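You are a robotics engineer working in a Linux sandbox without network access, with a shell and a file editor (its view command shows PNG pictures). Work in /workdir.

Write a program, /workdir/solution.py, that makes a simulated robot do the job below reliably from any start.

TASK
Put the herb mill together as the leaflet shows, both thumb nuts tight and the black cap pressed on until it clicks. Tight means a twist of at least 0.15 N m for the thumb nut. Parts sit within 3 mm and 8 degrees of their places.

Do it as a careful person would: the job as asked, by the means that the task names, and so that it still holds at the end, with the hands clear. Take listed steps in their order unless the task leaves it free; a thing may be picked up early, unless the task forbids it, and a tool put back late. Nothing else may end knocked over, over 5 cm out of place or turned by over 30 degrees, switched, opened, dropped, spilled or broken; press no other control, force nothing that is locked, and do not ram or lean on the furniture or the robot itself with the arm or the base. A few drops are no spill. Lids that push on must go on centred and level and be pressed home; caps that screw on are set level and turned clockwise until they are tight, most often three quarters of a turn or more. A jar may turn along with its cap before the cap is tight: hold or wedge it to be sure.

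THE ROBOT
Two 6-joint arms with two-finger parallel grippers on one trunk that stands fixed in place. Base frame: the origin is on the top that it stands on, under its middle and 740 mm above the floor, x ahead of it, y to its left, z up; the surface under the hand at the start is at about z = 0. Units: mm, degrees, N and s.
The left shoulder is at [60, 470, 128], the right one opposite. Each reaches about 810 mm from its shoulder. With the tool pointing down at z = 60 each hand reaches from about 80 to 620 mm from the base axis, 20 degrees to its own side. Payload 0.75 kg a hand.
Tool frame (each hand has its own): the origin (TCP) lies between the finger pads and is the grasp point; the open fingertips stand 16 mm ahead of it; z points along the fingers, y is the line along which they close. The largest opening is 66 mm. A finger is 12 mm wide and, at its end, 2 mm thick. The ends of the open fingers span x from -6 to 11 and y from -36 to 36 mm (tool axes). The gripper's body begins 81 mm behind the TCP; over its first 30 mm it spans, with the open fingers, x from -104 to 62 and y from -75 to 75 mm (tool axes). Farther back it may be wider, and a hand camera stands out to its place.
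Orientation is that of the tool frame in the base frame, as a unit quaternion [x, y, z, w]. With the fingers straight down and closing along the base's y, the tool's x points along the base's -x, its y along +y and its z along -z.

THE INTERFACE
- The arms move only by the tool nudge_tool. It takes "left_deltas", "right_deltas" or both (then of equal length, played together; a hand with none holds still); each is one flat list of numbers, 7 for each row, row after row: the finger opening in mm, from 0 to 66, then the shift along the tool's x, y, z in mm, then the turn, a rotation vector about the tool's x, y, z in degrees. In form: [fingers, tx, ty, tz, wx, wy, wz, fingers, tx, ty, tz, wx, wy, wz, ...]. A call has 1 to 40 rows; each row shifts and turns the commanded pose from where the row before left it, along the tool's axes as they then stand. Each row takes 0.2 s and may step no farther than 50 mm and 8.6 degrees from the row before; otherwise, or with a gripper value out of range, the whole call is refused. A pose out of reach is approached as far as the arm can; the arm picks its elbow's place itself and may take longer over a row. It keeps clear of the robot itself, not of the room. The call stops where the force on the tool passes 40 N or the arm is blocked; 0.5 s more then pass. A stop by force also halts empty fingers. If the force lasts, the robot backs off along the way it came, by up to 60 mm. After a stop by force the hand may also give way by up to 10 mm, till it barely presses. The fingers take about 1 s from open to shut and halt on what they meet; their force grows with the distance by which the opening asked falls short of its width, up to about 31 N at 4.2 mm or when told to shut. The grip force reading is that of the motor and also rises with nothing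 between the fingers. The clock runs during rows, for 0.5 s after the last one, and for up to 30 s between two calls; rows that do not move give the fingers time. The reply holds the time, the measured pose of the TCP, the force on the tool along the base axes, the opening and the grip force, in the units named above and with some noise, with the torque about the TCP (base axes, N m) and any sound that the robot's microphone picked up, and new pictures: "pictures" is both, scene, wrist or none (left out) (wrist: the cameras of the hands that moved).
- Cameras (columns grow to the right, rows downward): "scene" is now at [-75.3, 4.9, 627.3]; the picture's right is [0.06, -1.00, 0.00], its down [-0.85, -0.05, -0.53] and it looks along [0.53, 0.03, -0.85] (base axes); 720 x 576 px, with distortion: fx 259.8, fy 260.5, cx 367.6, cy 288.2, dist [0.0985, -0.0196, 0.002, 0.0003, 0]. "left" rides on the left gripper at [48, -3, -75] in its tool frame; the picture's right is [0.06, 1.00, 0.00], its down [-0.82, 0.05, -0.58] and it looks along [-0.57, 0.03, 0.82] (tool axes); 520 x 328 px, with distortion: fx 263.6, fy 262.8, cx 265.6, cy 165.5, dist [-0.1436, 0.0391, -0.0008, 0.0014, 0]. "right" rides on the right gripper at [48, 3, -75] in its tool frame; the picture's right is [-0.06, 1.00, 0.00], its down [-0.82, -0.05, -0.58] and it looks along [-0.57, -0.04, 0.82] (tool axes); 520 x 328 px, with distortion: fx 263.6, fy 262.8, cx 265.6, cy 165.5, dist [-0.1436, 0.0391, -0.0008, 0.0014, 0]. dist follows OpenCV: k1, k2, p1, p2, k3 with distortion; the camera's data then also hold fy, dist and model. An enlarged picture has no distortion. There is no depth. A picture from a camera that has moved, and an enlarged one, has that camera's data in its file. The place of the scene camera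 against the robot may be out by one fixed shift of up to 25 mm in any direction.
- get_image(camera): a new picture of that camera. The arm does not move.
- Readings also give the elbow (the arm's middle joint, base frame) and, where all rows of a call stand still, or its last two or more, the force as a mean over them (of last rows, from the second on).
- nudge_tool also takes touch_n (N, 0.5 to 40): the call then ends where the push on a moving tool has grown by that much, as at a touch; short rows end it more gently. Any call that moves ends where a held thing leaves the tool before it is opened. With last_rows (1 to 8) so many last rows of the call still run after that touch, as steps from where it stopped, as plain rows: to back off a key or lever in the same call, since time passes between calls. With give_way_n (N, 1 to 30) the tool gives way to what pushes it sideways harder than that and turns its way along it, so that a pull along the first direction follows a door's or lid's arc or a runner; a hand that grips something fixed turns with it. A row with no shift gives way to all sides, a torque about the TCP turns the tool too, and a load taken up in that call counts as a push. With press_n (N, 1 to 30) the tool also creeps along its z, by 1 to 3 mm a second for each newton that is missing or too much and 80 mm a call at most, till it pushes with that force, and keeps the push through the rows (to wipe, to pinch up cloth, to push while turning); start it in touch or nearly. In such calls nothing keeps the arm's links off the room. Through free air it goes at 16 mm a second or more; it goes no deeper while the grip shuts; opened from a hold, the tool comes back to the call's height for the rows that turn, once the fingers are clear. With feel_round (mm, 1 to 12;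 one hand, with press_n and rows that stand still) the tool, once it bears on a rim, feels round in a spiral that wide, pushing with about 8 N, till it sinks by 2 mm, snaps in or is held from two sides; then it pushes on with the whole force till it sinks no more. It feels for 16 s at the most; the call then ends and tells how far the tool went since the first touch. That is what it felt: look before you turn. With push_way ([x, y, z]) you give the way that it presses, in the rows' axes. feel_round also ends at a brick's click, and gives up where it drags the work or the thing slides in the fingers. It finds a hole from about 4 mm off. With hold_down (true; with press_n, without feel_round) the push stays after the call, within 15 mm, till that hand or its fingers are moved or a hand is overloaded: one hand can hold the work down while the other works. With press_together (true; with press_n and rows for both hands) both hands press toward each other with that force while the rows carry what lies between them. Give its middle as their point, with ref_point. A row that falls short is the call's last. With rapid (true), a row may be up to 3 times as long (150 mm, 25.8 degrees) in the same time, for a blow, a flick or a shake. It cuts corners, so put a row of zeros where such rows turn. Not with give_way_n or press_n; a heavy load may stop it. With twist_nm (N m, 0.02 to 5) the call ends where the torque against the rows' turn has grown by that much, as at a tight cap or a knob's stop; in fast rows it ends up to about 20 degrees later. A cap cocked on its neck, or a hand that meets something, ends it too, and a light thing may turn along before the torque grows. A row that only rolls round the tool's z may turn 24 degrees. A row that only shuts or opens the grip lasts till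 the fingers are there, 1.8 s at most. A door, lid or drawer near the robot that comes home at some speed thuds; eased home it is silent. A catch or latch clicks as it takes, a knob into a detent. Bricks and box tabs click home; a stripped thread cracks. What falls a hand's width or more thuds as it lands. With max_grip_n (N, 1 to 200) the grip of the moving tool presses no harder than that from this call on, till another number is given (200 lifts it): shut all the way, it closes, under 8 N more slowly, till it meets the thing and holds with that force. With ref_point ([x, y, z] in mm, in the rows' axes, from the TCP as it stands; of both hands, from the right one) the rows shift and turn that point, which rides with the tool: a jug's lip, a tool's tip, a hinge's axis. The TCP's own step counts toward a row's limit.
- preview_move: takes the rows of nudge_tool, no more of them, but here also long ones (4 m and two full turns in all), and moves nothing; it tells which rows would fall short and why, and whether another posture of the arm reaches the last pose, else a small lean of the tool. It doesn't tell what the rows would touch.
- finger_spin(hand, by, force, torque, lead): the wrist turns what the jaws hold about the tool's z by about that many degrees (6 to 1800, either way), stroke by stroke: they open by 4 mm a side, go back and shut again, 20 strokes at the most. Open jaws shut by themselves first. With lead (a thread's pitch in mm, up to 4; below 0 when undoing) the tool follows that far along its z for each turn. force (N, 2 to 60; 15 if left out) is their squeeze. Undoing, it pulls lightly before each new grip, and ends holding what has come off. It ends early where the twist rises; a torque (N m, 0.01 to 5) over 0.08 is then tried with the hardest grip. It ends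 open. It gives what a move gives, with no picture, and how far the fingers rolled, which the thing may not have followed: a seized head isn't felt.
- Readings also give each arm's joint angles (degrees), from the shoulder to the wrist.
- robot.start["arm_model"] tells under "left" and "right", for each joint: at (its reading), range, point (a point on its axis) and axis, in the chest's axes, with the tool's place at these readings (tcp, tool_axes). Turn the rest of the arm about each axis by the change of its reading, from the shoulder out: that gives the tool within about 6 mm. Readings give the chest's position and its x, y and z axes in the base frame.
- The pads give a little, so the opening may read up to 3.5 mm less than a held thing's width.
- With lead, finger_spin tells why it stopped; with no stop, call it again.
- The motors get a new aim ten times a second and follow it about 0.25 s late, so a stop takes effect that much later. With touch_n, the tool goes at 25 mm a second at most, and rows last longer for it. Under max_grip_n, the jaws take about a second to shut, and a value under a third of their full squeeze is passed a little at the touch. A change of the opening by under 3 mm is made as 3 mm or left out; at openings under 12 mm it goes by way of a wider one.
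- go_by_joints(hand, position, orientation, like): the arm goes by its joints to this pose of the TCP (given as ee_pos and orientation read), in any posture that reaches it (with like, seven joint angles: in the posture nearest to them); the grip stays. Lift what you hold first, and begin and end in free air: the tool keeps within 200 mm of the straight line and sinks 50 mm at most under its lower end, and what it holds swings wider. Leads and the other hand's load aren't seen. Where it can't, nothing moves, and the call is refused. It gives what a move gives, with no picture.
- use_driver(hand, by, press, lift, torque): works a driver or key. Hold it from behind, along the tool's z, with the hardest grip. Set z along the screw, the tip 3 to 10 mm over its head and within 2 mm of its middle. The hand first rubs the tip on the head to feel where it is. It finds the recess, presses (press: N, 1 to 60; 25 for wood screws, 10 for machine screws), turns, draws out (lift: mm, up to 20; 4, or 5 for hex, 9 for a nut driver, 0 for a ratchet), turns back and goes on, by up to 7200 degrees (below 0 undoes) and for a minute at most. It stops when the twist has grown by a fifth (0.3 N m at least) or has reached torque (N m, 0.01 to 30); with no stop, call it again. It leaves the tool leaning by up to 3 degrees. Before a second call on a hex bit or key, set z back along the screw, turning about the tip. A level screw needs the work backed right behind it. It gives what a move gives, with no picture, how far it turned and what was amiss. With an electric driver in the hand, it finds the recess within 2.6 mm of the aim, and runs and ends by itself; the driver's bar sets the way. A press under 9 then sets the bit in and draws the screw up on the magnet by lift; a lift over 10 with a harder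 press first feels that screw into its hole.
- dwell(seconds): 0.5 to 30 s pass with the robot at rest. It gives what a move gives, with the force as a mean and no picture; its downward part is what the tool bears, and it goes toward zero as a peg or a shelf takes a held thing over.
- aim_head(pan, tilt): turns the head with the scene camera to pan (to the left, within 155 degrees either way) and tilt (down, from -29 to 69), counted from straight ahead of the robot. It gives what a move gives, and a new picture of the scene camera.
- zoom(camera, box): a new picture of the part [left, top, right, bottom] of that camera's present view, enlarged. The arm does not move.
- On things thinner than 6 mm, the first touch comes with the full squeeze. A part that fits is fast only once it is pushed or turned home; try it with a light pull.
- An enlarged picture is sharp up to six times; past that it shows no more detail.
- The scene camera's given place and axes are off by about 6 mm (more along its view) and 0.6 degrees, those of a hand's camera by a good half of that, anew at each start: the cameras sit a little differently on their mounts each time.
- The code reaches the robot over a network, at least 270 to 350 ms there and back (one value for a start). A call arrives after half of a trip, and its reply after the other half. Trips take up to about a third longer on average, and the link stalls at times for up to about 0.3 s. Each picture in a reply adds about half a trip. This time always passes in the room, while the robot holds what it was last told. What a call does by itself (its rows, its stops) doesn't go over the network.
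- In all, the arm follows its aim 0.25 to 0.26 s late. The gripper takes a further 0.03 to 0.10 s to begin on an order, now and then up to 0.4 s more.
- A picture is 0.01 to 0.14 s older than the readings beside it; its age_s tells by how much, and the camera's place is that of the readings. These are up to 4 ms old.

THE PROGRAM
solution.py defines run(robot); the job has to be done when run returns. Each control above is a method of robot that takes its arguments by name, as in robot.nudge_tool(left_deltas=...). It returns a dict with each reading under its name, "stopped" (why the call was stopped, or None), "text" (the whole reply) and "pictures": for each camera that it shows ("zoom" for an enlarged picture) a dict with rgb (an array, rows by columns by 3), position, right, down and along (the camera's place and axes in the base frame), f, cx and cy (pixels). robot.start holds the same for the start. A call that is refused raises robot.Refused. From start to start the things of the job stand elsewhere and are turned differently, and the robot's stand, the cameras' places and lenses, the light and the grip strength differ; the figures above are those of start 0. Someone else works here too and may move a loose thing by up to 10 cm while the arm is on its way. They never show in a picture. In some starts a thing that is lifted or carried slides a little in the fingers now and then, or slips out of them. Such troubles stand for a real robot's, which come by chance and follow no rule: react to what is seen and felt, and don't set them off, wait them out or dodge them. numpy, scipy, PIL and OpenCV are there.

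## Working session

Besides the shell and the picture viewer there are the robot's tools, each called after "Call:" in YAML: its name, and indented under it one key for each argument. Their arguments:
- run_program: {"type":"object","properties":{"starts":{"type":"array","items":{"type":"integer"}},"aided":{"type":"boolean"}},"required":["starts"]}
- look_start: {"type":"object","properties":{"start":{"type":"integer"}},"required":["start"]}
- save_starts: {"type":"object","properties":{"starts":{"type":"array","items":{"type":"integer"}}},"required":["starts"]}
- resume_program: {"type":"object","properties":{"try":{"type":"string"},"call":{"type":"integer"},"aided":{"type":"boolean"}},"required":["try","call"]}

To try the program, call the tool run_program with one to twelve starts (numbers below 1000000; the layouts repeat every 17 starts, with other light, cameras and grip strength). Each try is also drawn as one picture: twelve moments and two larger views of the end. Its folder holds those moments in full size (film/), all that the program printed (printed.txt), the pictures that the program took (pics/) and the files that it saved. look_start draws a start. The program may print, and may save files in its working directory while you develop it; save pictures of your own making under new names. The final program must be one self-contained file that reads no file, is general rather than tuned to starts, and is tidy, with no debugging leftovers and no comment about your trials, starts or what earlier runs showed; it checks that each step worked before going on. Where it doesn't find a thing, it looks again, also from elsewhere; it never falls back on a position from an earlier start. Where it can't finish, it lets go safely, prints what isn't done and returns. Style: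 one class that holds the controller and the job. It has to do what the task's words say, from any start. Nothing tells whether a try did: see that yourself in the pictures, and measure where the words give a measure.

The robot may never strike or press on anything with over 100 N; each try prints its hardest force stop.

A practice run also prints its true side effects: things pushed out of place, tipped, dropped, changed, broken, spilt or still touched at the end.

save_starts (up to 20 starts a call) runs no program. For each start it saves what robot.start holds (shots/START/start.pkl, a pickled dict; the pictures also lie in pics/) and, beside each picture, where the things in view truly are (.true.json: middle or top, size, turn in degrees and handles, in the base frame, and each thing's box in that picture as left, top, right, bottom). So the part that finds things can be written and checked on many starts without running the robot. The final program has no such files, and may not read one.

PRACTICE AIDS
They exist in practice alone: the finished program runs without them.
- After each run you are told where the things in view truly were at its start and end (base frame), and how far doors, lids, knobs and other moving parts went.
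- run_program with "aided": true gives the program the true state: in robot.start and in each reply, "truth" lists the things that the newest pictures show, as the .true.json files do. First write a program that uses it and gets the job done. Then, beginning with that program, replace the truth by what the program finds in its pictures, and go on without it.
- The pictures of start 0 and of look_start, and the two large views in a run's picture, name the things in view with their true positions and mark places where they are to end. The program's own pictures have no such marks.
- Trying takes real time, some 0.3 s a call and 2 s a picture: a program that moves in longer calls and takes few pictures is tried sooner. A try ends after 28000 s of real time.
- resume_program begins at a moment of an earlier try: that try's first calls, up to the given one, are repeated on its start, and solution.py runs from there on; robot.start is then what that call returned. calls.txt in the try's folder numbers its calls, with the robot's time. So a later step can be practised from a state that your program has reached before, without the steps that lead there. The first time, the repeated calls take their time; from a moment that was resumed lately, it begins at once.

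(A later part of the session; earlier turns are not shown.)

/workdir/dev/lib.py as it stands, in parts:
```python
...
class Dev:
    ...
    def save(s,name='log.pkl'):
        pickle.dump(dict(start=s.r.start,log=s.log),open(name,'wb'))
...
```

```bash
cd /workdir/dev; cat src/50_controller.py
```

```text
PARKED = np.array([20.0, -20.0, 70.0, 0.0, 100.0, 0.0])
SIDE_LIMIT = 590.0      # no part of an arm goes farther than this to the side of the base


class Trouble(Exception):
    """A step did not go as it should."""


class MillAssembler:
    """Controls both arms and their cameras, and assembles the mill with them."""

    def __init__(self, robot):
        self.robot = robot
        self.state = robot.start
        self.base = HOME            # the robot's base
        self.head_error = HOME      # takes the head camera's read pose to its true one
        self.things = {}            # name: Record(kind, pose) of all that stands on the table or the mill
        self.fitted = []            # the names of the parts that are in their places
        self.arms = [self.new_arm(side) for side in SIDES]

    # ---------------------------------------------------------- readings

    def new_arm(self, side):
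        read = self.read_pose(side)
        return Record(
            side=side, q=joints_for(side, read), aim=read, adrift=True, opening=66.0, held=None,
            mount=inverse(read) @ make_view(self.state["pictures"][side]).pose,
            errors=np.zeros(15), sightings=[], finger_fit=None, local=HOME,
            friction=np.array([[0, -0.2, -0.2, -0.7, -1.0, 0], np.zeros(6), [0.25, 0.45, 0.45, 0.15, 0.15, 0.25]]).T,
            doubt=np.tile(np.diag([0.1, 0.3, 0.12]) ** 2, (6, 1, 1)))

    def read_pose(self, side):
        return frame(self.state[side + "_ee_pos"], Rotation.from_quat(self.state[side + "_orientation"]).as_matrix())

    def call(self, control, **arguments):
        reply = getattr(self.robot, control)(**arguments)
        if "left_ee_pos" in reply:
            self.state = reply
            for arm in self.arms:
                arm.q = joints_for(arm.side, self.read_pose(arm.side))
        return reply

    def width(self, arm):
        return self.state[arm.side + "_gripper_width"]

    def tool(self, arm, q=None, errors=None):
        """Where the tool truly is at the given or the present joint readings."""
        errors = arm.errors if errors is None else errors
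        reading = chain(arm.side, (arm.q if q is None else q) + errors[3:9]).pose
        return arm.local @ frame(errors[:3]) @ self.base @ reading

    def joints(self, arm, pose):
        """The joint readings at which the tool truly has the pose."""
        return joints_for(arm.side, inverse(arm.local @ frame(arm.errors[:3]) @ self.base) @ pose) - arm.errors[3:9]

    def camera_mount(self, arm, errors=None):
        return shifted(arm.mount, (arm.errors if errors is None else errors)[9:])

    def other(self, arm):
        return self.arms[arm is self.arms[0]]

    # ------------------------------------------------------------ moving

    def lag_terms(self, arm, q, ways):
        """What each joint's lag behind its aim depends on: its load, a constant, and its way of turning."""
        load = gravity(arm.side, q)
        return np.c_[load, np.ones(6), ways * [1, 0.3 + 0.14 * abs(load[1]), 1, 1, 1, 1]]

    def lag(self, arm, q, ways):
        return np.sum(self.lag_terms(arm, q, ways) * arm.friction, 1)

    def learn_lag(self, arm, before, ways, runs):
        """Update each joint's sag and friction from where it came to rest."""
        terms = self.lag_terms(arm, arm.q, ways)
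        surprise = joints_for(arm.side, arm.aim) - arm.q - self.lag(arm, arm.q, ways)
        for j in np.flatnonzero(ways):
            moved = runs[j] > 0.6 or (arm.q[j] - before[j]) * ways[j] > 0.08
            if moved or surprise[j] * ways[j] > 0:
                doubt = arm.doubt[j] + np.diag([0, 0.05 + min(runs[j], 20) * 0.01, 0.02]) ** 2
                gain = doubt @ terms[j] / (terms[j] @ doubt @ terms[j] + 0.1 ** 2)
                arm.friction[j] += gain * (surprise[j] + (0 if moved else 0.05 * ways[j]))
                arm.doubt[j] = doubt - np.outer(gain, terms[j] @ doubt)

    def play(self, arm, aims, still=1, **options):
        """Send the arm through the aims (joint angles). Returns why it stopped, if it did."""
        rows = []
        for aim in aims:
            pose = chain(arm.side, aim).pose
            step, arm.aim = inverse(arm.aim) @ pose, pose
            shift, swing = step[:3, 3], rotvec(step)
            count = int(max(norm(shift) / 45, norm(swing) / 8.2)) + 1
            rows += [[arm.opening, *(shift @ turn(swing * k / count) / count), *(swing / count)] for k in range(count)]
        rows += [[arm.opening, 0, 0, 0, 0, 0, 0]] * still
        for first in range(0, len(rows), 40):
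            reply = self.call("nudge_tool", **{arm.side + "_deltas": np.ravel(rows[first:first + 40]).tolist()},
                              **options)
            if reply["stopped"] or "out of reach" in reply["text"]:
                arm.aim, arm.adrift = self.read_pose(arm.side), True
                arm.doubt[:, 1, 1] += 1.0
                return reply["stopped"] or "out of reach"
        return None

    def follow(self, arm, path, push=None, free=True, still=1):
        """Follow a path of joint readings, aiming ahead of each joint by its sag and friction.

        push is a force and torque (N, N m) to be exerted at the end; free means that nothing is touched.
        """
        before, last, ways, runs, aims = arm.q, arm.q, np.zeros(6), np.zeros(6), []
        for q in path:
            moving = np.abs(q - last) > 0.04
            new_ways = np.where(moving, np.sign(q - last), ways)
            runs = runs * (new_ways == ways) + np.abs(q - last) * moving
            ways, last = new_ways, np.where(moving, q, last)
            aims.append(q + self.lag(arm, q, ways))
        if len(path) > 1:
            first = path[min(2, len(path) - 1)] - before
            aims.insert(0, before + self.lag(arm, before, 0.7 * np.sign(first) * (np.abs(first) > 0.1)))
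        if push is not None:
            aims.append(aims[-1] + self.give(arm, push))
        stopped = self.play(arm, aims, still)
        if stopped:
            raise Trouble(f"the {arm.side} arm was stopped: {stopped}")
        if free and push is None:
            self.learn_lag(arm, before, ways, runs)

    def give(self, arm, wrench):
        """How far each joint's aim must lie ahead for the tool to exert the force and torque."""
        torque = jacobian(arm.side, arm.q).T @ np.r_[np.degrees(wrench[:3]) / 1000, wrench[3:]]
        return np.degrees(torque / STIFFNESS)

    def line(self, arm, start, end, step=8.0):
        """The joint readings along a straight line between two poses of the tool."""
        change = difference(end, start)
        count = int(max(norm(change[:3]) / step, norm(change[3:]) / 5)) + 1
        return [self.joints(arm, shifted(start, change * k / count)) for k in range(1, count + 1)]

    def slide(self, arm, pose, step=8.0, **options):
        self.follow(arm, self.line(arm, self.tool(arm), pose, step), **options)

    def settle(self, arm, pose, point=(0, 0, 0), within=0.3, height=1.5):
        """Bring a point of the tool to where the pose has it; the last bit is done with three joints."""
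        for _ in range(7):
            miss = carry(pose, point) - carry(self.tool(arm), point)
            swing = norm(difference(pose, self.tool(arm))[3:])
            if norm(miss[:2]) < within and abs(miss[2]) < height and swing < 1.5:
                break
            if norm(miss[:2]) > 2.5 or abs(miss[2]) > 5 or swing > 1.5:
                self.follow(arm, [self.joints(arm, pose)])
            else:
                self.follow(arm, [arm.q + self.fine_step(arm, miss, point, abs(miss[2]) > 0.6 * height)])

    def fine_step(self, arm, shift, point, with_shoulder=True):
        """A small shift of a point of the tool, made by the wrist and, for the height, the shoulder."""
        used = [1, 3, 4] if with_shoulder else [3, 4]
        slopes = (self.base[:3, :3] @ jacobian(arm.side, arm.q + arm.errors[3:9], point)[:3])[:len(used), used]
        step = np.zeros(6)
        step[used] = np.linalg.solve(slopes.T @ slopes + 0.05 * np.eye(len(used)), slopes.T @ shift[:len(used)])
        return step

    def set_fingers(self, arm, opening, **options):
        arm.opening = float(opening)
        self.play(arm, [], still=2, **options)

    def take_up_aim(self, arm):
        """Give the arm an absolute aim, so that the steps that follow start from a known one."""
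        aim = arm.q + self.lag(arm, arm.q, np.zeros(6))
        pose = chain(arm.side, aim).pose
        try:
            self.call("go_by_joints", hand=arm.side, position=pose[:3, 3].tolist(),
                      orientation=Rotation.from_matrix(pose[:3, :3]).as_quat().tolist(),
                      like=np.insert(aim, 2, 0).tolist())
            arm.aim, arm.adrift = pose, False
        except self.robot.Refused:
            arm.adrift = True

    # ---------------------------------------------------- keeping clear

    def surroundings(self, without=()):
        """Points on all that the hands must keep clear of."""
        clouds = [carry(thing.pose, CLOUDS[thing.kind]) for name, thing in self.things.items() if name not in without]
        cloud = np.concatenate(clouds + [carry(self.base, TRUNK)]).astype(np.float32)
        return Record(cloud=cloud, tree=cKDTree(cloud))

    def clearance(self, arm, q, room, opening=None):
        """The least distance from the arm at these readings to its surroundings and the table.

        With an opening given, the hand counts as empty and open so wide; else it counts as it is.
        """
        if not within_limits(q):
            return -99.0
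        pose, links = self.tool(arm, q), chain(arm.side, q + arm.errors[3:9])
        hull = hand_hull(round(max(self.width(arm), arm.opening) if opening is None else opening))
        corners = carry(pose, hull.corners)
        forearm = links.points[2] + np.linspace(0, 1, 6)[:, None] * (links.points[4] - links.points[2])
        gaps = [hull_gap(hull, pose, room.cloud), norm(forearm[:, :2]).min() - 85, corners[:, 2].min(),
                SIDE_LIMIT - np.abs(carry(inverse(self.base), corners)[:, 1]).max(),
                SIDE_LIMIT - 65 - np.abs(forearm[:, 1]).max()]
        if arm.held and opening is None:
            gaps.append(self.load_gap(arm.held.kind, pose @ arm.held.pose, room))
        return min(gaps)

    @staticmethod
    def load_gap(kind, pose, room, table=True):
        points = carry(pose, CLOUDS[kind][::max(1, len(CLOUDS[kind]) // 250)])
        return min(room.tree.query(points, distance_upper_bound=30)[0].min(), points[:, 2].min() if table else 30, 30)

    def swing(self, arm, start, end, step):
        """Evenly spaced readings between two postures, about the step (mm) apart at the tool."""
        reach = norm(jacobian(arm.side, (start + end) / 2)[:3] @ (end - start))
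        count = int(max(reach / step, norm((end - start)[[0, 3, 4, 5]]) / (0.25 * step))) + 1
        return [start + (end - start) * k / count for k in range(1, count + 1)]

    def route(self, arm, goal, margin):
        """The shortest clear way to a posture, over raised or drawn-in postures at its two ends."""
        room = self.surroundings()
        ends = [Record(q=q, at=self.tool(arm, q)[:3, 3], gap=self.clearance(arm, q, room)) for q in (arm.q, goal)]
        checked = {}

        def clear(a, b):
            key = (a.tobytes(), b.tobytes())
            if key not in checked:
                checked[key] = all(self.clearance(arm, q, room) > min(
                    margin, *[end.gap - 1.5 + 0.12 * norm(self.tool(arm, q)[:3, 3] - end.at) for end in ends])
                    for q in self.swing(arm, a, b, 14)[::-1])
            return checked[key]

        def stops(q):
            lifted = [self.joints(arm, raised(self.tool(arm, q), h)) for h in (30, 60, 100, 140, 190)]
            drawn = [p + share * (np.r_[p[0], PARKED[1:5], p[5]] - p)
                     for p in (q, lifted[1]) for share in (0.25, 0.5, 1)]
            return [q] + [p for p in lifted + drawn + [PARKED] if within_limits(p)]

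        ways = sorted(([arm.q, a, b, goal] for a, b in product(stops(arm.q), stops(goal))),
                      key=lambda way: norm(np.diff(way, axis=0) * [1, 1, 1, 0.4, 0.4, 0.3]).sum())
        for start, a, b, end in ways:
            if clear(start, a) and clear(b, end) and clear(a, b):
                return [(p, q) for p, q in ((start, a), (a, b), (b, end)) if p is not q]
        raise Trouble(f"no clear way for the {arm.side} arm")

    def travel(self, arm, goal, margin=18.0):
        """Go to a pose of the tool, or a posture, round whatever is in the way."""
        arm.local = HOME
        goal = self.joints(arm, goal) if goal.ndim == 2 else goal
        if np.abs(goal - arm.q).max() < 0.5:
            return
        if arm.adrift and self.clearance(arm, arm.q, self.surroundings()) > 15:
            self.take_up_aim(arm)
        path = []
        for start, end in self.route(arm, goal, margin):
            path += self.swing(arm, start, end, 20 if arm.held else 28)
            path.append(path[-1])
        self.follow(arm, path, still=0)

    def park(self, arm):
        if np.abs(arm.q - PARKED).max() > 4:
            self.travel(arm, PARKED.copy())

    # ----------------------------------------------------------- looking

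    def look(self, arm, points=None, margin=8.0):
        """A picture from a hand's camera (the head's if arm is None), enlarged round the points."""
        if points is None:
            return self.shoot(arm)
        lens = self.lenses[arm.side if arm else "scene"]
        points = carry(inverse(self.tool(arm) @ self.camera_mount(arm) if arm else self.head_error @ lens.pose), points)
        pixels = np.clip(project(lens, points), 0, lens.size)
        pad = margin * lens.f[0] / max(points[:, 2].mean(), 40)
        return self.shoot(arm, pixels.min(0) - pad, pixels.max(0) + pad)

    def shoot(self, arm, low=None, high=None):
        camera = arm.side if arm else "scene"
        if low is None:
            picture = self.call("get_image", camera=camera)["pictures"][camera]
        else:
            whole = self.lenses[camera].size
            size = whole * np.clip(np.max((high - low) / whole), 1 / 6, 1)
            corner = np.clip((low + high - size) / 2, 0, whole - size)
            picture = self.call("zoom", camera=camera, box=np.r_[corner, corner + size].tolist())["pictures"]["zoom"]
        view = make_view(picture)
        if arm:
            arm.q = view.q = joints_for(arm.side, view.pose @ inverse(arm.mount))
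            view.pose = self.tool(arm) @ self.camera_mount(arm)
            view.screens = [(finger_solid(self.width(arm)), self.tool(arm))]
        else:
            view.pose = self.head_error @ view.pose
        return view

    def panorama(self, arm, points, columns, rows):
        """Overlapping enlargements that together show the points."""
        lens = self.lenses[arm.side if arm else "scene"]
        camera = self.tool(arm) @ self.camera_mount(arm) if arm else self.head_error @ lens.pose
        pixels = np.clip(project(lens, carry(inverse(camera), points)), 0, lens.size)
        low, step = pixels.min(0), np.ptp(pixels, axis=0) / [columns, rows]
        return [self.shoot(arm, low + step * (np.array(index) - 0.04), low + step * (np.array(index) + 1.04))
                for index in np.ndindex(columns, rows)]

    def in_the_way(self, view, place, without=()):
        """The solids that may hide something at the place from this view."""
        eye, found = view.pose[:3, 3], list(view.screens)
        for name, thing in self.things.items():
            cloud = CLOUDS[thing.kind]
            middle = carry(thing.pose, cloud.mean(0))
            share = np.clip((middle - eye) @ (place - eye) / norm(place - eye) ** 2, 0, 1)
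            if name not in without and norm(eye + share * (place - eye) - middle) < norm(np.ptp(cloud, axis=0)) / 2 + 60:
                found.append((SHAPES[thing.kind], thing.pose))
        return found

    def vantages(self, arm, point, distance, leans=(0, 20, 40), margin=15.0):
        """Clear postures from which the hand's camera sees the point at this distance, above the fingers."""
        room = self.surroundings()
        ahead = arm.mount[:3, 3] * [1, 0, 1] + distance * np.array([-0.33, 0, 0.94])
        outward = heading(point - carry(self.base, SHOULDER * [1, SIDES[arm.side], 1]))
        for aside, lean in product((0, 30, -30, 60, -60, 100, -100, 140, -140), leans):
            axes = pointing(outward + aside, lean)
            q = self.joints(arm, frame(point - axes @ ahead, axes))
            if self.clearance(arm, q, room) > margin:
                yield q

    # ------------------------------------------------------- calibration

    def find_mill(self):
        """Find the mill with the head's camera, and make it the origin."""
        self.call("aim_head", pan=0, tilt=60)
        for arm in self.arms:
            self.take_up_aim(arm)
            self.follow(arm, self.swing(arm, arm.q, PARKED, 28))
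        view = self.look(None)
        self.lenses = {name: make_view(picture) for name, picture in self.robot.start["pictures"].items()}
        self.lenses["scene"] = view
        shifts, trials = grid(60, 3), []
        for x, y, yaw in product((200, 320, 440), (-120, 0, 120), (-12, 0, 12)):
            scores = sweep(view, view.pose, SHAPES["mill"], upright([x, y, 0], yaw), shifts, 1, count=150)
            trials.append((scores.max(), upright([x, y, 0] + shifts[scores.argmax()], yaw)))
        for _, pose in sorted(trials, key=lambda trial: -trial[0])[:4]:
            close = self.look(None, carry(pose, CLOUDS["mill"]), 25)
            found = resect(close, inverse(pose) @ close.pose, SHAPES["mill"], 25)
            if found.quality > 0.45:
                self.head_error = found.pose @ inverse(close.pose)
                mill = inverse(self.head_error)
                self.base = inverse(upright(mill[:3, 3] * [1, 1, 0], heading(mill[:3, 0])))
                self.things["mill"] = Record(kind="mill", pose=HOME)
                return
        raise Trouble("the mill was not found")

    def calibrate(self, arm):
        """Learn the errors of the arm's readings from views of its fingers and of the mill."""
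        postures = list(self.vantages(arm, UP * 65, 235, (0, 15, 30, 45), 25))
        postures = [q for q in postures if self.tool(arm, q)[2, 3] > 165 and abs(q[5]) < 100]
        done = [min(postures, key=lambda q: norm(q[3:] - [0, 70, 0]))]
        self.travel(arm, done[0], 25)
        self.measure_mount(arm)
        while len(arm.sightings) < 6 and len(done) < 11:
            first = len(arm.sightings) < 2
            self.sight_mill(arm, self.look(arm, CLOUDS["mill"], 45 if first else 15), 55 if first else 15)
            if len(arm.sightings) < 6:
                done.append(max(postures, key=lambda q: min(norm(q - p) for p in done)))
                self.travel(arm, done[-1], 25)
        if len(arm.sightings) < 4:
            raise Trouble(f"the {arm.side} hand's camera does not see the mill well enough")

    def measure_mount(self, arm):
        """Find how the camera sits on the hand from the fingers at two openings."""
        shots = []
        for opening in (20, 66):
            self.set_fingers(arm, opening)
            shape = finger_solid(self.width(arm))
            shots.append((self.look(arm, carry(self.tool(arm), finger_solid(66).points), 10), shape))
        trials = [np.r_[shift + [0, 0, depth], 0, 0, 0] for shift in grid(6, 1.5) for depth in (-8, -4, 0, 4, 8)]
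        shifts = -np.array(trials)[:, :3]
        scores = sum(sweep(view, arm.mount, shape, HOME, shifts, 4) for view, shape in shots)
        start = trials[scores.argmax()]
        result = fit(lambda x: [(view, shifted(arm.mount, start + x), shape, HOME, ()) for view, shape in shots],
                     [4, 4, 4, 0.4, 0.4, 1], (10, 8, 6, 5, 4, 3, 2, 1.5))
        arm.errors[9:] = start + result.x
        arm.finger_fit = (start + result.x, result.covariance + np.diag([0.4, 0.2, 0.4, 0.1, 0.1, 0.1]) ** 2)
        return result

    def sight_mill(self, arm, view, reach):
        """Locate the camera from the mill in the view, and refit the arm's errors to all such sightings."""
        others = view.screens + [(SHAPES[t.kind], t.pose) for name, t in self.things.items()
                                 if name != "mill" and norm(t.pose[:2, 3]) < 70]
        found = resect(view, view.pose, SHAPES["mill"], reach, others)
        if found.quality > 0.45:
            noise = found.covariance + np.diag([0.4, 0.4, 0.4, 0.1, 0.1, 0.1]) ** 2
            arm.sightings.append((view.q, found.pose, np.linalg.cholesky(np.linalg.inv(noise)).T))
            self.refit(arm)
        return found

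    def refit(self, arm):
        arm.local = HOME
        mount, noise = arm.finger_fit
        trust = np.linalg.cholesky(np.linalg.inv(noise)).T

        def misses(errors):
            seen = [weight @ difference(pose, self.tool(arm, q, errors) @ self.camera_mount(arm, errors))
                    for q, pose, weight in arm.sightings]
            seen = [miss / (1 + (norm(miss) / 8) ** 2) ** 0.25 for miss in seen]
            return np.concatenate([*seen, errors[:9] / [15, 15, 2, 1.5, 1, 1, 2, 2, 2], trust @ (errors[9:] - mount)])

        arm.errors = least_squares(misses, arm.errors, max_nfev=20).x
```

```bash
cd /workdir/dev; cat src/60_finding.py src/70_handling.py
```

```text
    # ------------------------------------------------------ finding parts

    def survey(self):
        """Find the leaflet and the loose parts with the head's camera."""
        for arm in self.arms:
            self.park(arm)
        if "leaflet" not in self.things:
            self.find_leaflet()
        corners = [(x, y * side, z) for x, y in ((-50, 340), (170, 520), (640, 520)) for side in (1, -1) for z in (0, 70)]
        tiles = self.panorama(None, carry(self.base, corners), 3, 2)
        fine = mosaic(tiles, 1000)
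        for name in self.loose():
            if not self.recognise(fine, name, 4):
                del self.things[name]
        self.search(mosaic(tiles, 450), fine, self.base[:2, 3] + [-40, -520], self.base[:2, 3] + [620, 520])

    def find_leaflet(self):
        close = self.look(None, block(100, 380, -330, 380, 0, 270).reshape(-1, 3), 0)
        stances = [upright([0, 0, 0], yaw) for yaw in range(-24, 25, 4)]
        found = max((refine(close, "leaflet", pose, [], (15, 15, 1, 0.2, 0.2, 5), (14, 10, 7, 5, 3, 2)) for pose in
                     candidates(mosaic([close], 200), "leaflet", np.array([170, -180]), np.array([400, 220]), stances, 6)),
                    key=lambda trial: trial.quality)
        if found.quality < 0.6:
            raise Trouble("the leaflet's stand was not found, so the hands cannot keep clear of it")
        self.things["leaflet"] = found

    def loose(self):
        return [name for name in self.things if name in KIND and name not in self.fitted]

    def missing(self):
        held = [arm.held.name for arm in self.arms if arm.held]
        return [name for name in KIND if name not in self.things and name not in held]

    def recognise(self, view, name, reach):
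        """Whether a thing shows at about its known place; the place is updated."""
        thing = self.things[name]
        others = self.in_the_way(view, thing.pose[:3, 3], [name])
        found = refine(view, thing.kind, polish(view, thing.kind, thing.pose, reach, 3, others).pose, others,
                       reaches=(3, 2, 2, 1.5))
        if found.share > 0.4 and found.quality > LIKENESS[thing.kind] - 0.05:
            thing.pose = found.pose
        return found.share < 0.4 or found.quality > LIKENESS[thing.kind] - 0.05

    def search(self, coarse, fine, low, high):
        """Look for all that is missing on the table between two corners, in two scales of one picture."""
        cover(coarse, carry(self.base, TRUNK), 12)
        for shape, pose in fine.screens:
            cover(coarse, carry(pose, surface(shape, 2)), 2)
        for thing in self.things.values():
            cover(coarse, carry(thing.pose, CLOUDS[thing.kind]), SPACING[thing.kind])
        for name in self.missing():
            kind, room, rough = KIND[name], self.surroundings(), []
            stances = [upright([0, 0, 0], yaw) for yaw in range(0, PERIOD.get(kind, 1), 12)]
            for pose in candidates(coarse, kind, low, high, stances, 16):
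                pose = self.grounded(pose, fine.pose[:3, 3])
                rough.append(polish(fine, kind, pose, 6, 8, self.in_the_way(fine, pose[:3, 3])))
            found = [refine(fine, kind, trial.pose, self.in_the_way(fine, trial.pose[:3, 3]), reaches=(3, 2, 2, 1.5))
                     for trial in sorted(rough, key=lambda trial: -trial.score)[:5]]
            found = [trial for trial in found if trial.share > 0.45 and trial.quality > LIKENESS[kind]
                     and np.mean(room.tree.query(carry(trial.pose, CLOUDS[kind]))[0] < 3) < 0.12]
            if found:
                self.things[name] = max(found, key=lambda trial: trial.quality + 0.2 * trial.share)
                cover(coarse, carry(self.things[name].pose, CLOUDS[kind]), SPACING[kind])

    @staticmethod
    def grounded(pose, eye):
        """The pose, moved toward the eye up onto the mill's foot if it stands there."""
        higher = frame((eye - pose[:3, 3]) * FLOOR / eye[2]) @ pose
        return higher if -78 < higher[0, 3] < 56 and abs(higher[1, 3]) < 56 else pose

    def search_by_hand(self, arm, point, reach):
        """Look for all that is missing round a point of the table, with a hand's camera."""
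        def blind(q):
            eye = (self.tool(arm, q) @ arm.mount)[:3, 3]
            spots = point + grid(reach, reach / 4) + UP * 8
            return np.mean(hidden(SHAPES["mill"], eye, spots) | hidden(SHAPES["leaflet"], *(
                carry(inverse(self.things["leaflet"].pose), p) for p in (eye, spots)))) + 0.03 * strain(q)

        postures = [q for q in self.vantages(arm, point, 300, (-30, -15, 0, 15, 30), 25) if self.tool(arm, q)[2, 3] > 150]
        if postures:
            self.set_fingers(arm, 66)
            self.travel(arm, min(postures, key=blind))
            view = self.look(arm, point + grid(reach, reach), 15)
            self.search(mosaic([view], 190), view, point[:2] - reach, point[:2] + reach)

    def find_all(self):
        """Look for the missing parts: behind the mill first, then all over the table."""
        spots = [(100, 50), (100, -50), (0, 110), (0, -110)] + [
            self.base[:2, 3] + (x, y) for x in (380, 220, 530, 60) for y in (100, -100, 280, -280, 440, -440)]
        for spot in spots:
            if not self.missing():
                return
            arm = self.arms[spot[1] < 0]
            self.park(self.other(arm))
            self.search_by_hand(arm, np.r_[spot, 0], 100)

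    # ----------------------------------------------------------- planning

    def station(self, arm, tools, opening):
        """The postures for a grip: the poses of the tool, and its way back from the first of them."""
        postures = []
        for pose in tools + [tools[0] @ frame(UP * -back) for back in (20, 45)]:
            postures.append(self.joints(arm, pose))
            if not within_limits(postures[-1]) or np.abs(postures[-1] - postures[0]).max() > 100:
                return None
        return Record(arm=arm, postures=postures, opening=opening, strain=max(map(strain, postures)), squeeze=None)

    def squeeze(self, station, room):
        """How cramped the hand is at a station; infinite where it would touch something."""
        if station.squeeze is None:
            station.squeeze = np.inf
            if all(self.clearance(station.arm, q, room, station.opening) > 0.5 for q in station.postures):
                hull = hand_hull(round(station.opening + 2))
                gap = min(hull_gap(hull, raised(self.tool(station.arm, q), 7), room.cloud) for q in station.postures)
                station.squeeze = 0.5 * max(0, 8 - gap)
        return station.squeeze

    def plan(self, name, start, seats, choices):
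        """The best hand, grasp and seat for moving a part from the start, or None.

        A seat has the part's pose there, the poses that it passes on its way in, and a cost.
        """
        room, stations, options = self.surroundings([name]), {}, []

        def station(arm, grasp, poses, tag):
            key = (arm.side, tag, grasp.opening, (np.round(poses[0] @ grasp.pose, 2) + 0.0).tobytes())
            if key not in stations:
                stations[key] = self.station(arm, [pose @ grasp.pose for pose in poses], grasp.opening)
            return stations[key]

        for arm, grasp in product(self.arms, choices):
            taking = station(arm, grasp, [start], "take")
            for seat in seats if taking else ():
                putting = station(arm, grasp, [seat.pose, *seat.passes], "put")
                if putting:
                    options.append(Record(arm=arm, grasp=grasp, seat=seat, stations=(taking, putting),
                                          cost=taking.strain + 2 * putting.strain + grasp.cost + seat.cost))
        best = Record(cost=1e3)
        for option in sorted(options, key=lambda option: option.cost):
            for place in option.stations:
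                option.cost += self.squeeze(place, room) if option.cost < best.cost else 0
            best = min(best, option, key=lambda option: option.cost)
        return best if best.cost < 1e3 else None

    # ---------------------------------------------------- taking and putting

    def inspect(self, arm, name, pose, reach):
        """The pose of a part before the hand, as seen from there."""
        kind = KIND[name]
        view = self.look(arm, carry(pose, CLOUDS[kind]), reach + 5)
        others = self.in_the_way(view, pose[:3, 3], [name])
        found = refine(view, kind, polish(view, kind, pose, reach, reach, others).pose, others,
                       (3, 3, 2, 0.6, 0.6, 3), (9, 7, 5, 4, 3, 2, 1.5))
        self.note("inspect", view, found, others)
        if found.quality < LIKENESS[kind] - 0.2:
            del self.things[name]
            raise Trouble(f"the {name} is not where it was")
        return found.pose

    def pick(self, name, plan):
        """Take a part with the planned hand and grasp, and lift it clear."""
        arm, grasp, pose = plan.arm, plan.grasp, self.things[name].pose
        self.park(self.other(arm))
        self.set_fingers(arm, grasp.opening, max_grip_n=200)
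        self.travel(arm, pose @ grasp.pose @ frame(UP * -45))
        pose = self.inspect(arm, name, pose, 14)
        self.slide(arm, pose @ grasp.pose @ frame(UP * -18))
        pose = self.inspect(arm, name, pose, 4)
        self.slide(arm, pose @ grasp.pose, 4)
        self.settle(arm, pose @ grasp.pose, UP * 12, 1.0, 1.0)
        self.set_fingers(arm, 0)
        if not -4.5 < self.width(arm) - grasp.width < 2:
            self.let_go(arm, grasp.opening)
            raise Trouble(f"the fingers missed the {name}")
        in_hand = inverse(self.tool(arm)) @ pose
        grip = carry(grasp.pose, UP * 12)
        in_hand[1, 3] -= carry(in_hand, grip)[1]
        arm.held = Record(name=name, kind=KIND[name], pose=in_hand, grasp=grasp, width=self.width(arm))
        del self.things[name]
        self.slide(arm, raised(self.tool(arm), 25), 4, free=False)
        self.regard(arm, self.look(arm, carry(self.tool(arm) @ in_hand, CLOUDS[KIND[name]]), 8), 4)

    def regard(self, arm, view, reach):
        """Measure how the part lies in the fingers."""
        held, tool = arm.held, self.tool(arm)
        grip = tool @ frame(UP * 12, turn([90, 0, 0]))
        pose = tool @ held.pose
        if reach:
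            pose = polish(view, held.kind, pose, reach, 2.5 * reach, view.screens, grip).pose
        found = refine(view, held.kind, pose, view.screens, (2, 2, 0.5, 1, 1, 4), (9, 7, 5, 4, 3, 2, 1.5), grip)
        self.note("regard", view, found, view.screens)
        if found.quality < LIKENESS[held.kind] - 0.25:
            raise Trouble(f"the {held.name} does not show in the fingers")
        held.pose = inverse(tool) @ found.pose

    def let_go(self, arm, opening):
        """Open the fingers and draw the hand back."""
        self.set_fingers(arm, opening)
        arm.held = None
        self.slide(arm, self.tool(arm) @ frame(UP * -45), 5, free=False)

    def assembly(self, without=()):
        return merged([(SHAPES[self.things[name].kind], self.things[name].pose)
                       for name in ["mill", *self.fitted] if name not in without])

    def orient(self, arm, view, without=()):
        """Correct the arm's idea of its place from the mill and the parts on it in the view."""
        others = view.screens + ([(SHAPES[arm.held.kind], self.tool(arm) @ arm.held.pose)] if arm.held else [])
        others += [(SHAPES[self.things[name].kind], self.things[name].pose) for name in without if name in self.things]
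        shape = self.assembly(without)
        found = resect(view, view.pose, shape, 4, others, (2, 0.5))
        self.note("orient", view, found, others, shape)
        if found.quality > 0.5:
            arm.local = found.pose @ inverse(view.pose) @ arm.local
            view.pose, view.screens = found.pose, [(view.screens[0][0], self.tool(arm))]

    def look_at_mill(self, arm):
        points = [block(-54, 54, -76, 76, 67, 67).reshape(-1, 3), UP[None] * 170]
        if arm.held:
            points.append(carry(self.tool(arm) @ arm.held.pose, CLOUDS[arm.held.kind]))
        return self.look(arm, np.concatenate(points), 4)

    def height(self, arm, seat):
        """How far the held part is above the seat."""
        return (self.tool(arm) @ arm.held.pose)[2, 3] - seat[2, 3]

    def bring(self, arm, pose, step=4.0, **options):
        self.slide(arm, pose @ inverse(arm.held.pose), step, **options)

    def note(self, *_):
        pass
```

```bash
cd /workdir/dev; cat debug.py x4.py h.py build.py t16.py; ls ../runs/021_start3/pics | head -30
```

```text
# ---- development only
import pickle, time, traceback, json, os
from PIL import Image
np.set_printoptions(precision=2, suppress=True, linewidth=200)
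LOG = None
def log(*a):
    global LOG
    if LOG is None: LOG = open('log.txt', 'a')
    print(*a, file=LOG, flush=True)
def draw(view, items, scale=1):
    im = cv2.resize(view.rgb, None, fx=scale, fy=scale, interpolation=cv2.INTER_CUBIC)
    for k, (cam, s, T, others) in enumerate(items):
        i = outline(view, cam, s, T, others)
        for u, v in (project(view, carry(inverse(cam) @ T, s.points[i])) + .5) * scale - .5:
            im[int(round(v)), int(round(u))] = [(255, 0, 255), (0, 255, 255), (255, 255, 0)][k % 3]
    return im
class Debug(MillAssembler):
    n = 0; lastview = None
    def call(self, control, **k):
        r = super().call(control, **k); self.n += 1
        odd = [l for l in r['text'].split('\n') if not l.startswith(('clock', 'left_', 'right_', 'chest', 'head pan', 'left joints', 'right joints'))]
        if control not in ('zoom', 'get_image', 'aim_head') and odd: log('  #%d' % self.n, control, ' | '.join(odd)[:400])
        return r
    def look(self, *a, **k):
        v = super().look(*a, **k); v.n = self.n; return v
    def show(self, tag, view, items):
        Image.fromarray(draw(view, items)).save(f'o{view.n:04d}_{tag}.jpg', quality=88)
    def keep(self, name, **k):
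        pickle.dump(k, open(name + '.pkl', 'wb'))
def slim(v):
    return {k: x for k, x in vars(v).items() if k not in ('tone', 'maps', 'screens', 'depth')}
def fat(d):
    v = Record(**d); v.tone = np.log(cv2.GaussianBlur(v.rgb.astype(np.float32), (0, 0), 0.9) + 25); v.maps = {}; v.screens = []; v.depth = None; return v
KINDS = {'mill box': 'box', 'burr spindle': 'spindle', 'burr ring': 'ring', 'mill hopper': 'hopper', 'hopper lid': 'lid', 'setting collar': 'collar',
         'crank handle': 'crank', 'thumb nut': 'nut', 'spindle cap': 'cap', 'spindle rest': 'rest', 'leaflet': 'leaflet'}
def mill_xy(base):
    p = inverse(base)[:2, 3]
    return np.array(min([(350, 30), (350, 80), (300, 30), (300, 80), (200, 80), (200, 30), (250, 30), (250, 80)], key=lambda c: norm(p - c)), float)
def true_things(truth, base):
    out = {}; c = mill_xy(base)
    for t in (truth['things'] if isinstance(truth, dict) else truth):
        kind = KINDS.get(t['name'])
        if not kind: continue
        yaw = t['yaw'] + {'box': 90, 'leaflet': 90}.get(kind, 0)
        pose = upright([t['centre'][0] - c[0], t['centre'][1] - c[1], t['foot_top_z'][0]], yaw)
        if kind == 'crank': pose = pose @ frame([-29.5, 0, 0])
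        name = {'nut': 'first nut', 'rest': 'spindle rest'}.get(kind, kind); name = name if name not in out else {'nut': 'second nut'}.get(kind, kind + '2')
        out[name] = Record(kind=kind, pose=pose, tilt=t.get('tilt'))
    return out
def brief(T): return '%s tilt %.1f yaw %.1f' % (T[:3, 3], slant(T), heading(T[:3, 0]))
def _note(self, tag, view, found, others, shape=None):
    if shape is None:
        self.show(tag, view, [(view.pose, SHAPES[found.kind], found.pose, others)])
        log(' #%d' % self.n, tag, found.kind, 'q %.2f/%.2f' % (found.quality, found.share), brief(found.pose), 'sd', np.sqrt(np.diag(found.covariance)))
    else:
        self.show(tag, view, [(found.pose, shape, HOME, others)])
        log(' #%d' % self.n, tag, 'q %.2f' % found.quality, difference(found.pose, view.pose), 'sd', np.sqrt(np.diag(found.covariance)))
def _truth(self, *names):
    T = true_things(self.state.get('truth') or [], self.base)
    log('   truth', {k: '%s yaw %.0f tilt %s' % (t.pose[:3, 3], heading(t.pose[:3, 0]), t.tilt) for k, t in T.items() if k in names})
def _state(self, arm, tag=''):
    s = self.state; p = arm.side + '_'
    log(' #%d' % self.n, tag, 't %.0f' % s['clock'], 'tool', self.tool(arm)[:3, 3], 'part', brief(self.tool(arm) @ arm.held.pose) if arm.held else '', 'F', np.array(s[p + 'contact_force']), 'M', np.array(s[p + 'ft_torque']), 'w', self.width(arm), 'lag', joints_for(arm.side, arm.aim) - arm.q)
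def _save(self, tag):
    d = {k: v for k, v in vars(self).items() if k not in ('robot', 'state', 'lenses')}; d['lenses'] = {k: Record(f=v.f, c=v.c, size=v.size, dist=v.dist, pose=v.pose) for k, v in self.lenses.items()}
    pickle.dump(d, open('state_%s.pkl' % tag, 'wb')); log('=== checkpoint', tag, 'call', self.n, 'clock', self.state['clock'], 'cpu %.0f' % time.process_time())
def restore(cls, robot, path):
    m = cls.__new__(cls); vars(m).update(pickle.load(open(path, 'rb'))); m.robot = robot; m.state = robot.start; return m
Debug.note, Debug.truth, Debug.tell, Debug.save = _note, _truth, _state, _save
def round_seats(z,entry,yaws,xy=(0,0),sw=0):
    return [Record(pose=upright([*xy,z],y),passes=[upright([*xy,z+entry+12],y)]+[upright([*xy,z],y+s) for s in (-sw,sw) if s],cost=0) for y in yaws]
def put(m,name,z,gates,yaws=range(0,360,15)):
    p=m.plan(name,m.things[name].pose,round_seats(z,gates[0],yaws),grasps(KIND[name])); arm=p.arm; seat=p.seat.pose
    log('PLAN',name,arm.side,p.cost,[s.postures[0] for s in p.stations])
    m.pick(name,p); m.tell(arm,'lifted'); log('   in hand',difference(arm.held.pose,inverse(p.grasp.pose))); m.truth(name)
    m.travel(arm,raised(seat,gates[0]+14)@inverse(arm.held.pose),12)
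    for k,gate in enumerate(gates):
        for attempt in range(4):
            for above in (14,3) if k==0 and attempt==0 else (3,):
                off=np.zeros(3)
                if name=='hopper' and k<2: off=carry(m.things['spindle'].pose,UP*115)*[1,1,0]
                target=frame(off)@raised(seat,gate+above)
                if above==3:
                    m.bring(arm,target,free=k==0); m.tell(arm,'at gate')
                v=m.look_at_mill(arm); m.orient(arm,v,['spindle'] if name in ('ring','hopper') else []); m.regard(arm,v,2); m.truth(name,'spindle')
                if name in ('ring','hopper'):
                    t=m.things['spindle']; o=v.screens+[(SHAPES['mill'],HOME),(SHAPES[name],m.tool(arm)@arm.held.pose)]
                    f=refine(v,'spindle',t.pose,o,(.3,.3,.3,1,1,.01),pivot=frame(UP*62)); m.note('spindle',v,f,o); log('   tip',carry(f.pose,UP*115))
                    if f.quality>.6 and f.share>.2: t.pose=f.pose
            if k==0:
                m.settle(arm,target@inverse(arm.held.pose),arm.held.pose[:3,3],0.6,1.5); m.tell(arm,'settled')
            m.bring(arm,frame(off)@raised(seat,gate-5),2,free=False); m.tell(arm,'sunk')
            if m.height(arm,seat)<gate-2: break
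            m.look_at_mill(arm)
        else: log('FAILED gate',gate); return
    m.bring(arm,raised(seat,-3),4,free=False); m.tell(arm,'seated')
    v=m.look_at_mill(arm); m.orient(arm,v); m.regard(arm,v,2); m.tell(arm,'seen'); m.truth(name)
    m.follow(arm,[arm.q],free=False)
    m.let_go(arm,p.grasp.opening); m.things[name]=Record(kind=KIND[name],pose=seat)
    v=m.look_at_mill(arm); m.orient(arm,v,[name]); o=v.screens+[(m.assembly(),HOME)]
    f=refine(v,KIND[name],seat,o,(1,1,2,1.5,1.5,2)); m.note('check',v,f,o); m.things[name].pose=f.pose; m.truth(name,'spindle'); m.fitted.append(name); m.save(name)
def run(robot):
    m=Debug(robot)
    try:
        m.find_mill(); m.survey(); log('missing',m.missing(),{k:(t.pose[:2,3].round().tolist(),round(t.quality,2)) for k,t in m.things.items() if k!='mill'})
        for arm in m.arms: m.calibrate(arm); log(arm.side,arm.errors); m.park(arm)
        m.find_all(); log('missing',m.missing()); m.save('ready')
        put(m,'spindle',52.7,[15.1]); put(m,'ring',67.4,[100,7]); put(m,'hopper',75.3,[92,56.4,12.7],(90,270))
    except Exception: log(traceback.format_exc()); print('EXC')
# offline helper: from h import *
import sys; sys.path.insert(0,'/workdir/dev')
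exec(open('/workdir/dev/mill.py').read()); exec(open('/workdir/dev/debug.py').read())
from mont import mont
def load(p): return pickle.load(open('/workdir/runs/'+p if p.endswith('.pkl') else '/workdir/runs/'+p+'/data.pkl','rb'))
import glob
class Fake:
    Refused=Exception
def offline(layout):
    """a controller with true things, no robot"""
    D=load(glob.glob('/workdir/runs/01[89]_start%d'%layout)[0].split('/')[-1]); r=Fake(); r.start=pickle.load(open('/workdir/shots/%d/start.pkl'%layout,'rb'))
    m=MillAssembler(r); m.base=frame(np.r_[-mill_xy(D['base']),0]); m.things=dict(mill=Record(kind='mill',pose=HOME),**true_things(D['truth0'],D['base']))
    m.things.setdefault('spindle rest',Record(kind='rest',pose=frame([70,-160,0]))); m.things.setdefault('leaflet',Record(kind='leaflet',pose=frame([287,0,0])))
    for a in m.arms: a.q=PARKED.copy()
    return m
import glob,sys
src=''.join(open(f).read() for f in sorted(glob.glob('/workdir/dev/src/*.py')))
open('/workdir/dev/mill.py','w').write(src)
if len(sys.argv)>1 and sys.argv[1]=='final': open('/workdir/solution.py','w').write(src)
elif len(sys.argv)>1: open('/workdir/solution.py','w').write(src+'\n'+open('/workdir/dev/debug.py').read()+'\n'+open(f'/workdir/dev/{sys.argv[1]}.py').read())
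from h import *
def seats(z,entry,yaws,xy=(0,0),sw=0):
    return [Record(pose=upright([*xy,z],y),passes=[upright([*xy,z+entry+12],y)]+[upright([*xy,z],y+s) for s in (-sw,sw) if s],cost=0) for y in yaws]
R=range(0,360,15)
for L in map(int,sys.argv[1:]):
    m=offline(L); out=[]; t0=time.process_time()
    for name,S in (('spindle',seats(52.7,15,R)),('ring',seats(67.4,100,R)),('hopper',seats(75.3,57,(90,270))),('first nut',seats(81.2,7,R,(0,60),20)),('second nut',seats(81.2,7,R,(0,-60),20)),
                   ('lid',seats(123.3,45,R)),('collar',seats(138.3,30,R)),('crank',seats(148.3,20,(-60,-90,-120))),('cap',seats(159,9,R)),('box',[Record(pose=frame([-47.4+28-52.5,0,8]),passes=[frame([-47.4-10-52.5,0,10])],cost=0)])):
        kind=KIND[name]; t=m.things[name]; start=t.pose if kind in PERIOD else frame(t.pose[:3,3])
        ch=[g for g in grasps(kind) if kind!='nut' or slant(g.pose)>179]
        p=m.plan(name,start,S,ch)
        if p:
            T=p.seat.pose@p.grasp.pose; lean=(180-slant(T))*np.sign(-T[2,0]); out.append('%s:%s%d/%.0f'%(name[:3],p.arm.side[0],round(lean),p.cost))
        else: out.append(name[:3]+':NONE')
        t.pose=(p.seat if p else S[0]).pose
    print(L,-m.base[:2,3],'%.0fs'%(time.process_time()-t0),' '.join(out),flush=True)
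000_left.json
000_left.png
000_right.json
000_right.png
000_scene.json
000_scene.png
001_scene.json
001_scene.png
007_scene.json
007_scene.png
008_zoom.json
008_zoom.png
009_zoom.json
009_zoom.png
010_zoom.json
010_zoom.png
011_zoom.json
011_zoom.png
012_zoom.json
012_zoom.png
013_zoom.json
013_zoom.png
014_zoom.json
014_zoom.png
016_zoom.json
016_zoom.png
020_zoom.json
020_zoom.png
022_zoom.json
022_zoom.png
```

```bash
cd /workdir/dev; cat mont.py; cat t15.py; cat ../runs/021_start3/calls.txt | cut -c1-200 | head -20; cat ../runs/021_start3/pics/009_zoom.json; python3 -c "
from mont import mont
from PIL import Image
import numpy as np
ims=[np.array(Image.open('/workdir/runs/021_start3/pics/%03d_zoom.png'%i).convert('RGB')) for i in (9,11,13,10,12,14)]
print([i.shape for i in ims])
Image.fromarray(np.vstack([np.hstack(ims[:3]),np.hstack(ims[3:])])).resize((1500,800)).save('/workdir/m.png')
"
```

```text
import sys,pickle,numpy as np,cv2
from PIL import Image
def pics(path):
    L=pickle.load(open(path+'/log.pkl','rb'))['log']
    out=[]
    for l in L:
        for k,p in (l['reply'].get('pictures') or {}).items():
            p=dict(p); p['tag']=l.get('tag',''); p['state']=l['state']; p['cam']=l['args'].get('camera',k); out.append(p)
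    return out
def mont(ims,name,cols=3,w=None,labels=None):
    ims=[np.ascontiguousarray(i) for i in ims]
    if w: ims=[cv2.resize(i,(w,int(round(i.shape[0]*w/i.shape[1]))),interpolation=cv2.INTER_AREA if w<i.shape[1] else cv2.INTER_CUBIC) for i in ims]
    H=max(i.shape[0] for i in ims); W=max(i.shape[1] for i in ims)
    rows=-(-len(ims)//cols); o=np.zeros((rows*H,cols*W,3),np.uint8)
    for k,i in enumerate(ims):
        y,x=k//cols*H,k%cols*W; o[y:y+i.shape[0],x:x+i.shape[1]]=i if i.ndim==3 else i[...,None]
        if labels: cv2.putText(o,str(labels[k]),(x+3,y+14),0,0.5,(255,255,0),1)
    Image.fromarray(o).save(name)
if __name__=='__main__':
    P=[p for p in pics(sys.argv[1]) if any(p['tag'].startswith(t) for t in sys.argv[2].split(','))]
    mont([p['rgb'] for p in P],'/workdir/m.png',int(sys.argv[3]) if len(sys.argv)>3 else 3,int(sys.argv[4]) if len(sys.argv)>4 else None,[p['tag'] for p in P])
from h import *
import glob
for r in sys.argv[1:]:
    r=glob.glob('/workdir/runs/01[89]_start'+r)[0].split('/')[-1]
    D=load(r); T=true_things(D['truth0'],D['base']); tiles=[fat(t) for t in D['tiles']]
    t0=time.process_time()
    fine=mosaic(tiles,1000); coarse=mosaic(tiles,450); leaf=mosaic([fat(D['leaf'])],200)
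    known=[(SHAPES['mill'],HOME)]; out=[]
    L=[refine(fat(D['leaf']),'leaflet',p,known,(15,15,1,.2,.2,5),(14,10,7,5,3,2)) for p in candidates(leaf,'leaflet',np.array([170,-160]),np.array([400,200]),[upright([0,0,0],y) for y in range(-24,25,4)],4)]
    L=max(L,key=lambda c:c.quality); known.append((SHAPES['leaflet'],L.pose)); out.append('leaf %.2f %s'%(L.quality,np.round(difference(L.pose,T['leaflet'].pose)[[0,1,5]]) if 'leaflet' in T else L.pose[:2,3]))
    cover(coarse,CLOUDS['mill'],4.5); cover(coarse,carry(L.pose,CLOUDS['leaflet']),10)
    low=D['base'][:2,3]+[-30,-520]; high=D['base'][:2,3]+[620,520]
    for kind in ('hopper','box','lid','rest','crank','ring','spindle','collar','nut','nut','cap'):
        st=[upright([0,0,0],y) for y in np.arange(0,PERIOD.get(kind,1),15)]
        P=sorted([polish(fine,kind,p,6,8,known) for p in candidates(coarse,kind,low,high,st,16)],key=lambda p:-p.score); C=[refine(fine,kind,p.pose,known,reaches=(3,2,2,1.5)) for p in P[:4]]
        C=sorted([c for c in C if c.share>0.3],key=lambda c:-c.quality)
        def good(c): return any(t.kind==kind and norm(t.pose[:2,3]-c.pose[:2,3])<5 and (kind not in PERIOD or abs(wrap(difference(t.pose,c.pose)[5],PERIOD[kind]))<6) for t in T.values()) or (kind=='rest' and norm(c.pose[:2,3]-[70,-160])<4)
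        g=[c for c in C if good(c)]; b=[c for c in C if not good(c)]
        out.append('%s %s|%s'%(kind[:3],'%.2f'%g[0].quality+('/%.1f'%g[0].share if g[0].share<.95 else '') if g else '--','%.2f'%b[0].quality if b else '-'))
        if C and C[0].quality>0.62:
            known.append((SHAPES[kind],C[0].pose)); cover(coarse,carry(C[0].pose,CLOUDS[kind]),3)
    print(r[9:],'%.0fs'%(time.process_time()-t0),' '.join(out),flush=True)
1 1.3 s aim_head
2 2.5 s go_by_joints
3 6.7 s nudge_tool
4 7.7 s go_by_joints
5 11.6 s nudge_tool
6 12.0 s get_image
7 13.1 s zoom
8 14.2 s zoom
9 15.1 s zoom
10 15.6 s zoom
11 16.1 s zoom
12 16.6 s zoom
13 17.1 s zoom
14 17.6 s zoom
15 39.4 s nudge_tool
16 41.5 s nudge_tool
17 41.9 s zoom
18 43.8 s nudge_tool
19 44.1 s zoom
20 45.0 s zoom
{"position": [-78.1, -0.1, 624.7], "right": [-0.0012, -1.0, 0.0], "down": [-0.8668, 0.001, -0.4987], "along": [0.4987, -0.0006, -0.8668], "f": 580.2, "cx": 414.5, "cy": 547.5, "age_s": 0.017}[(579, 720, 3), (579, 720, 3), (579, 720, 3), (579, 720, 3), (579, 720, 3), (579, 720, 3)]
```

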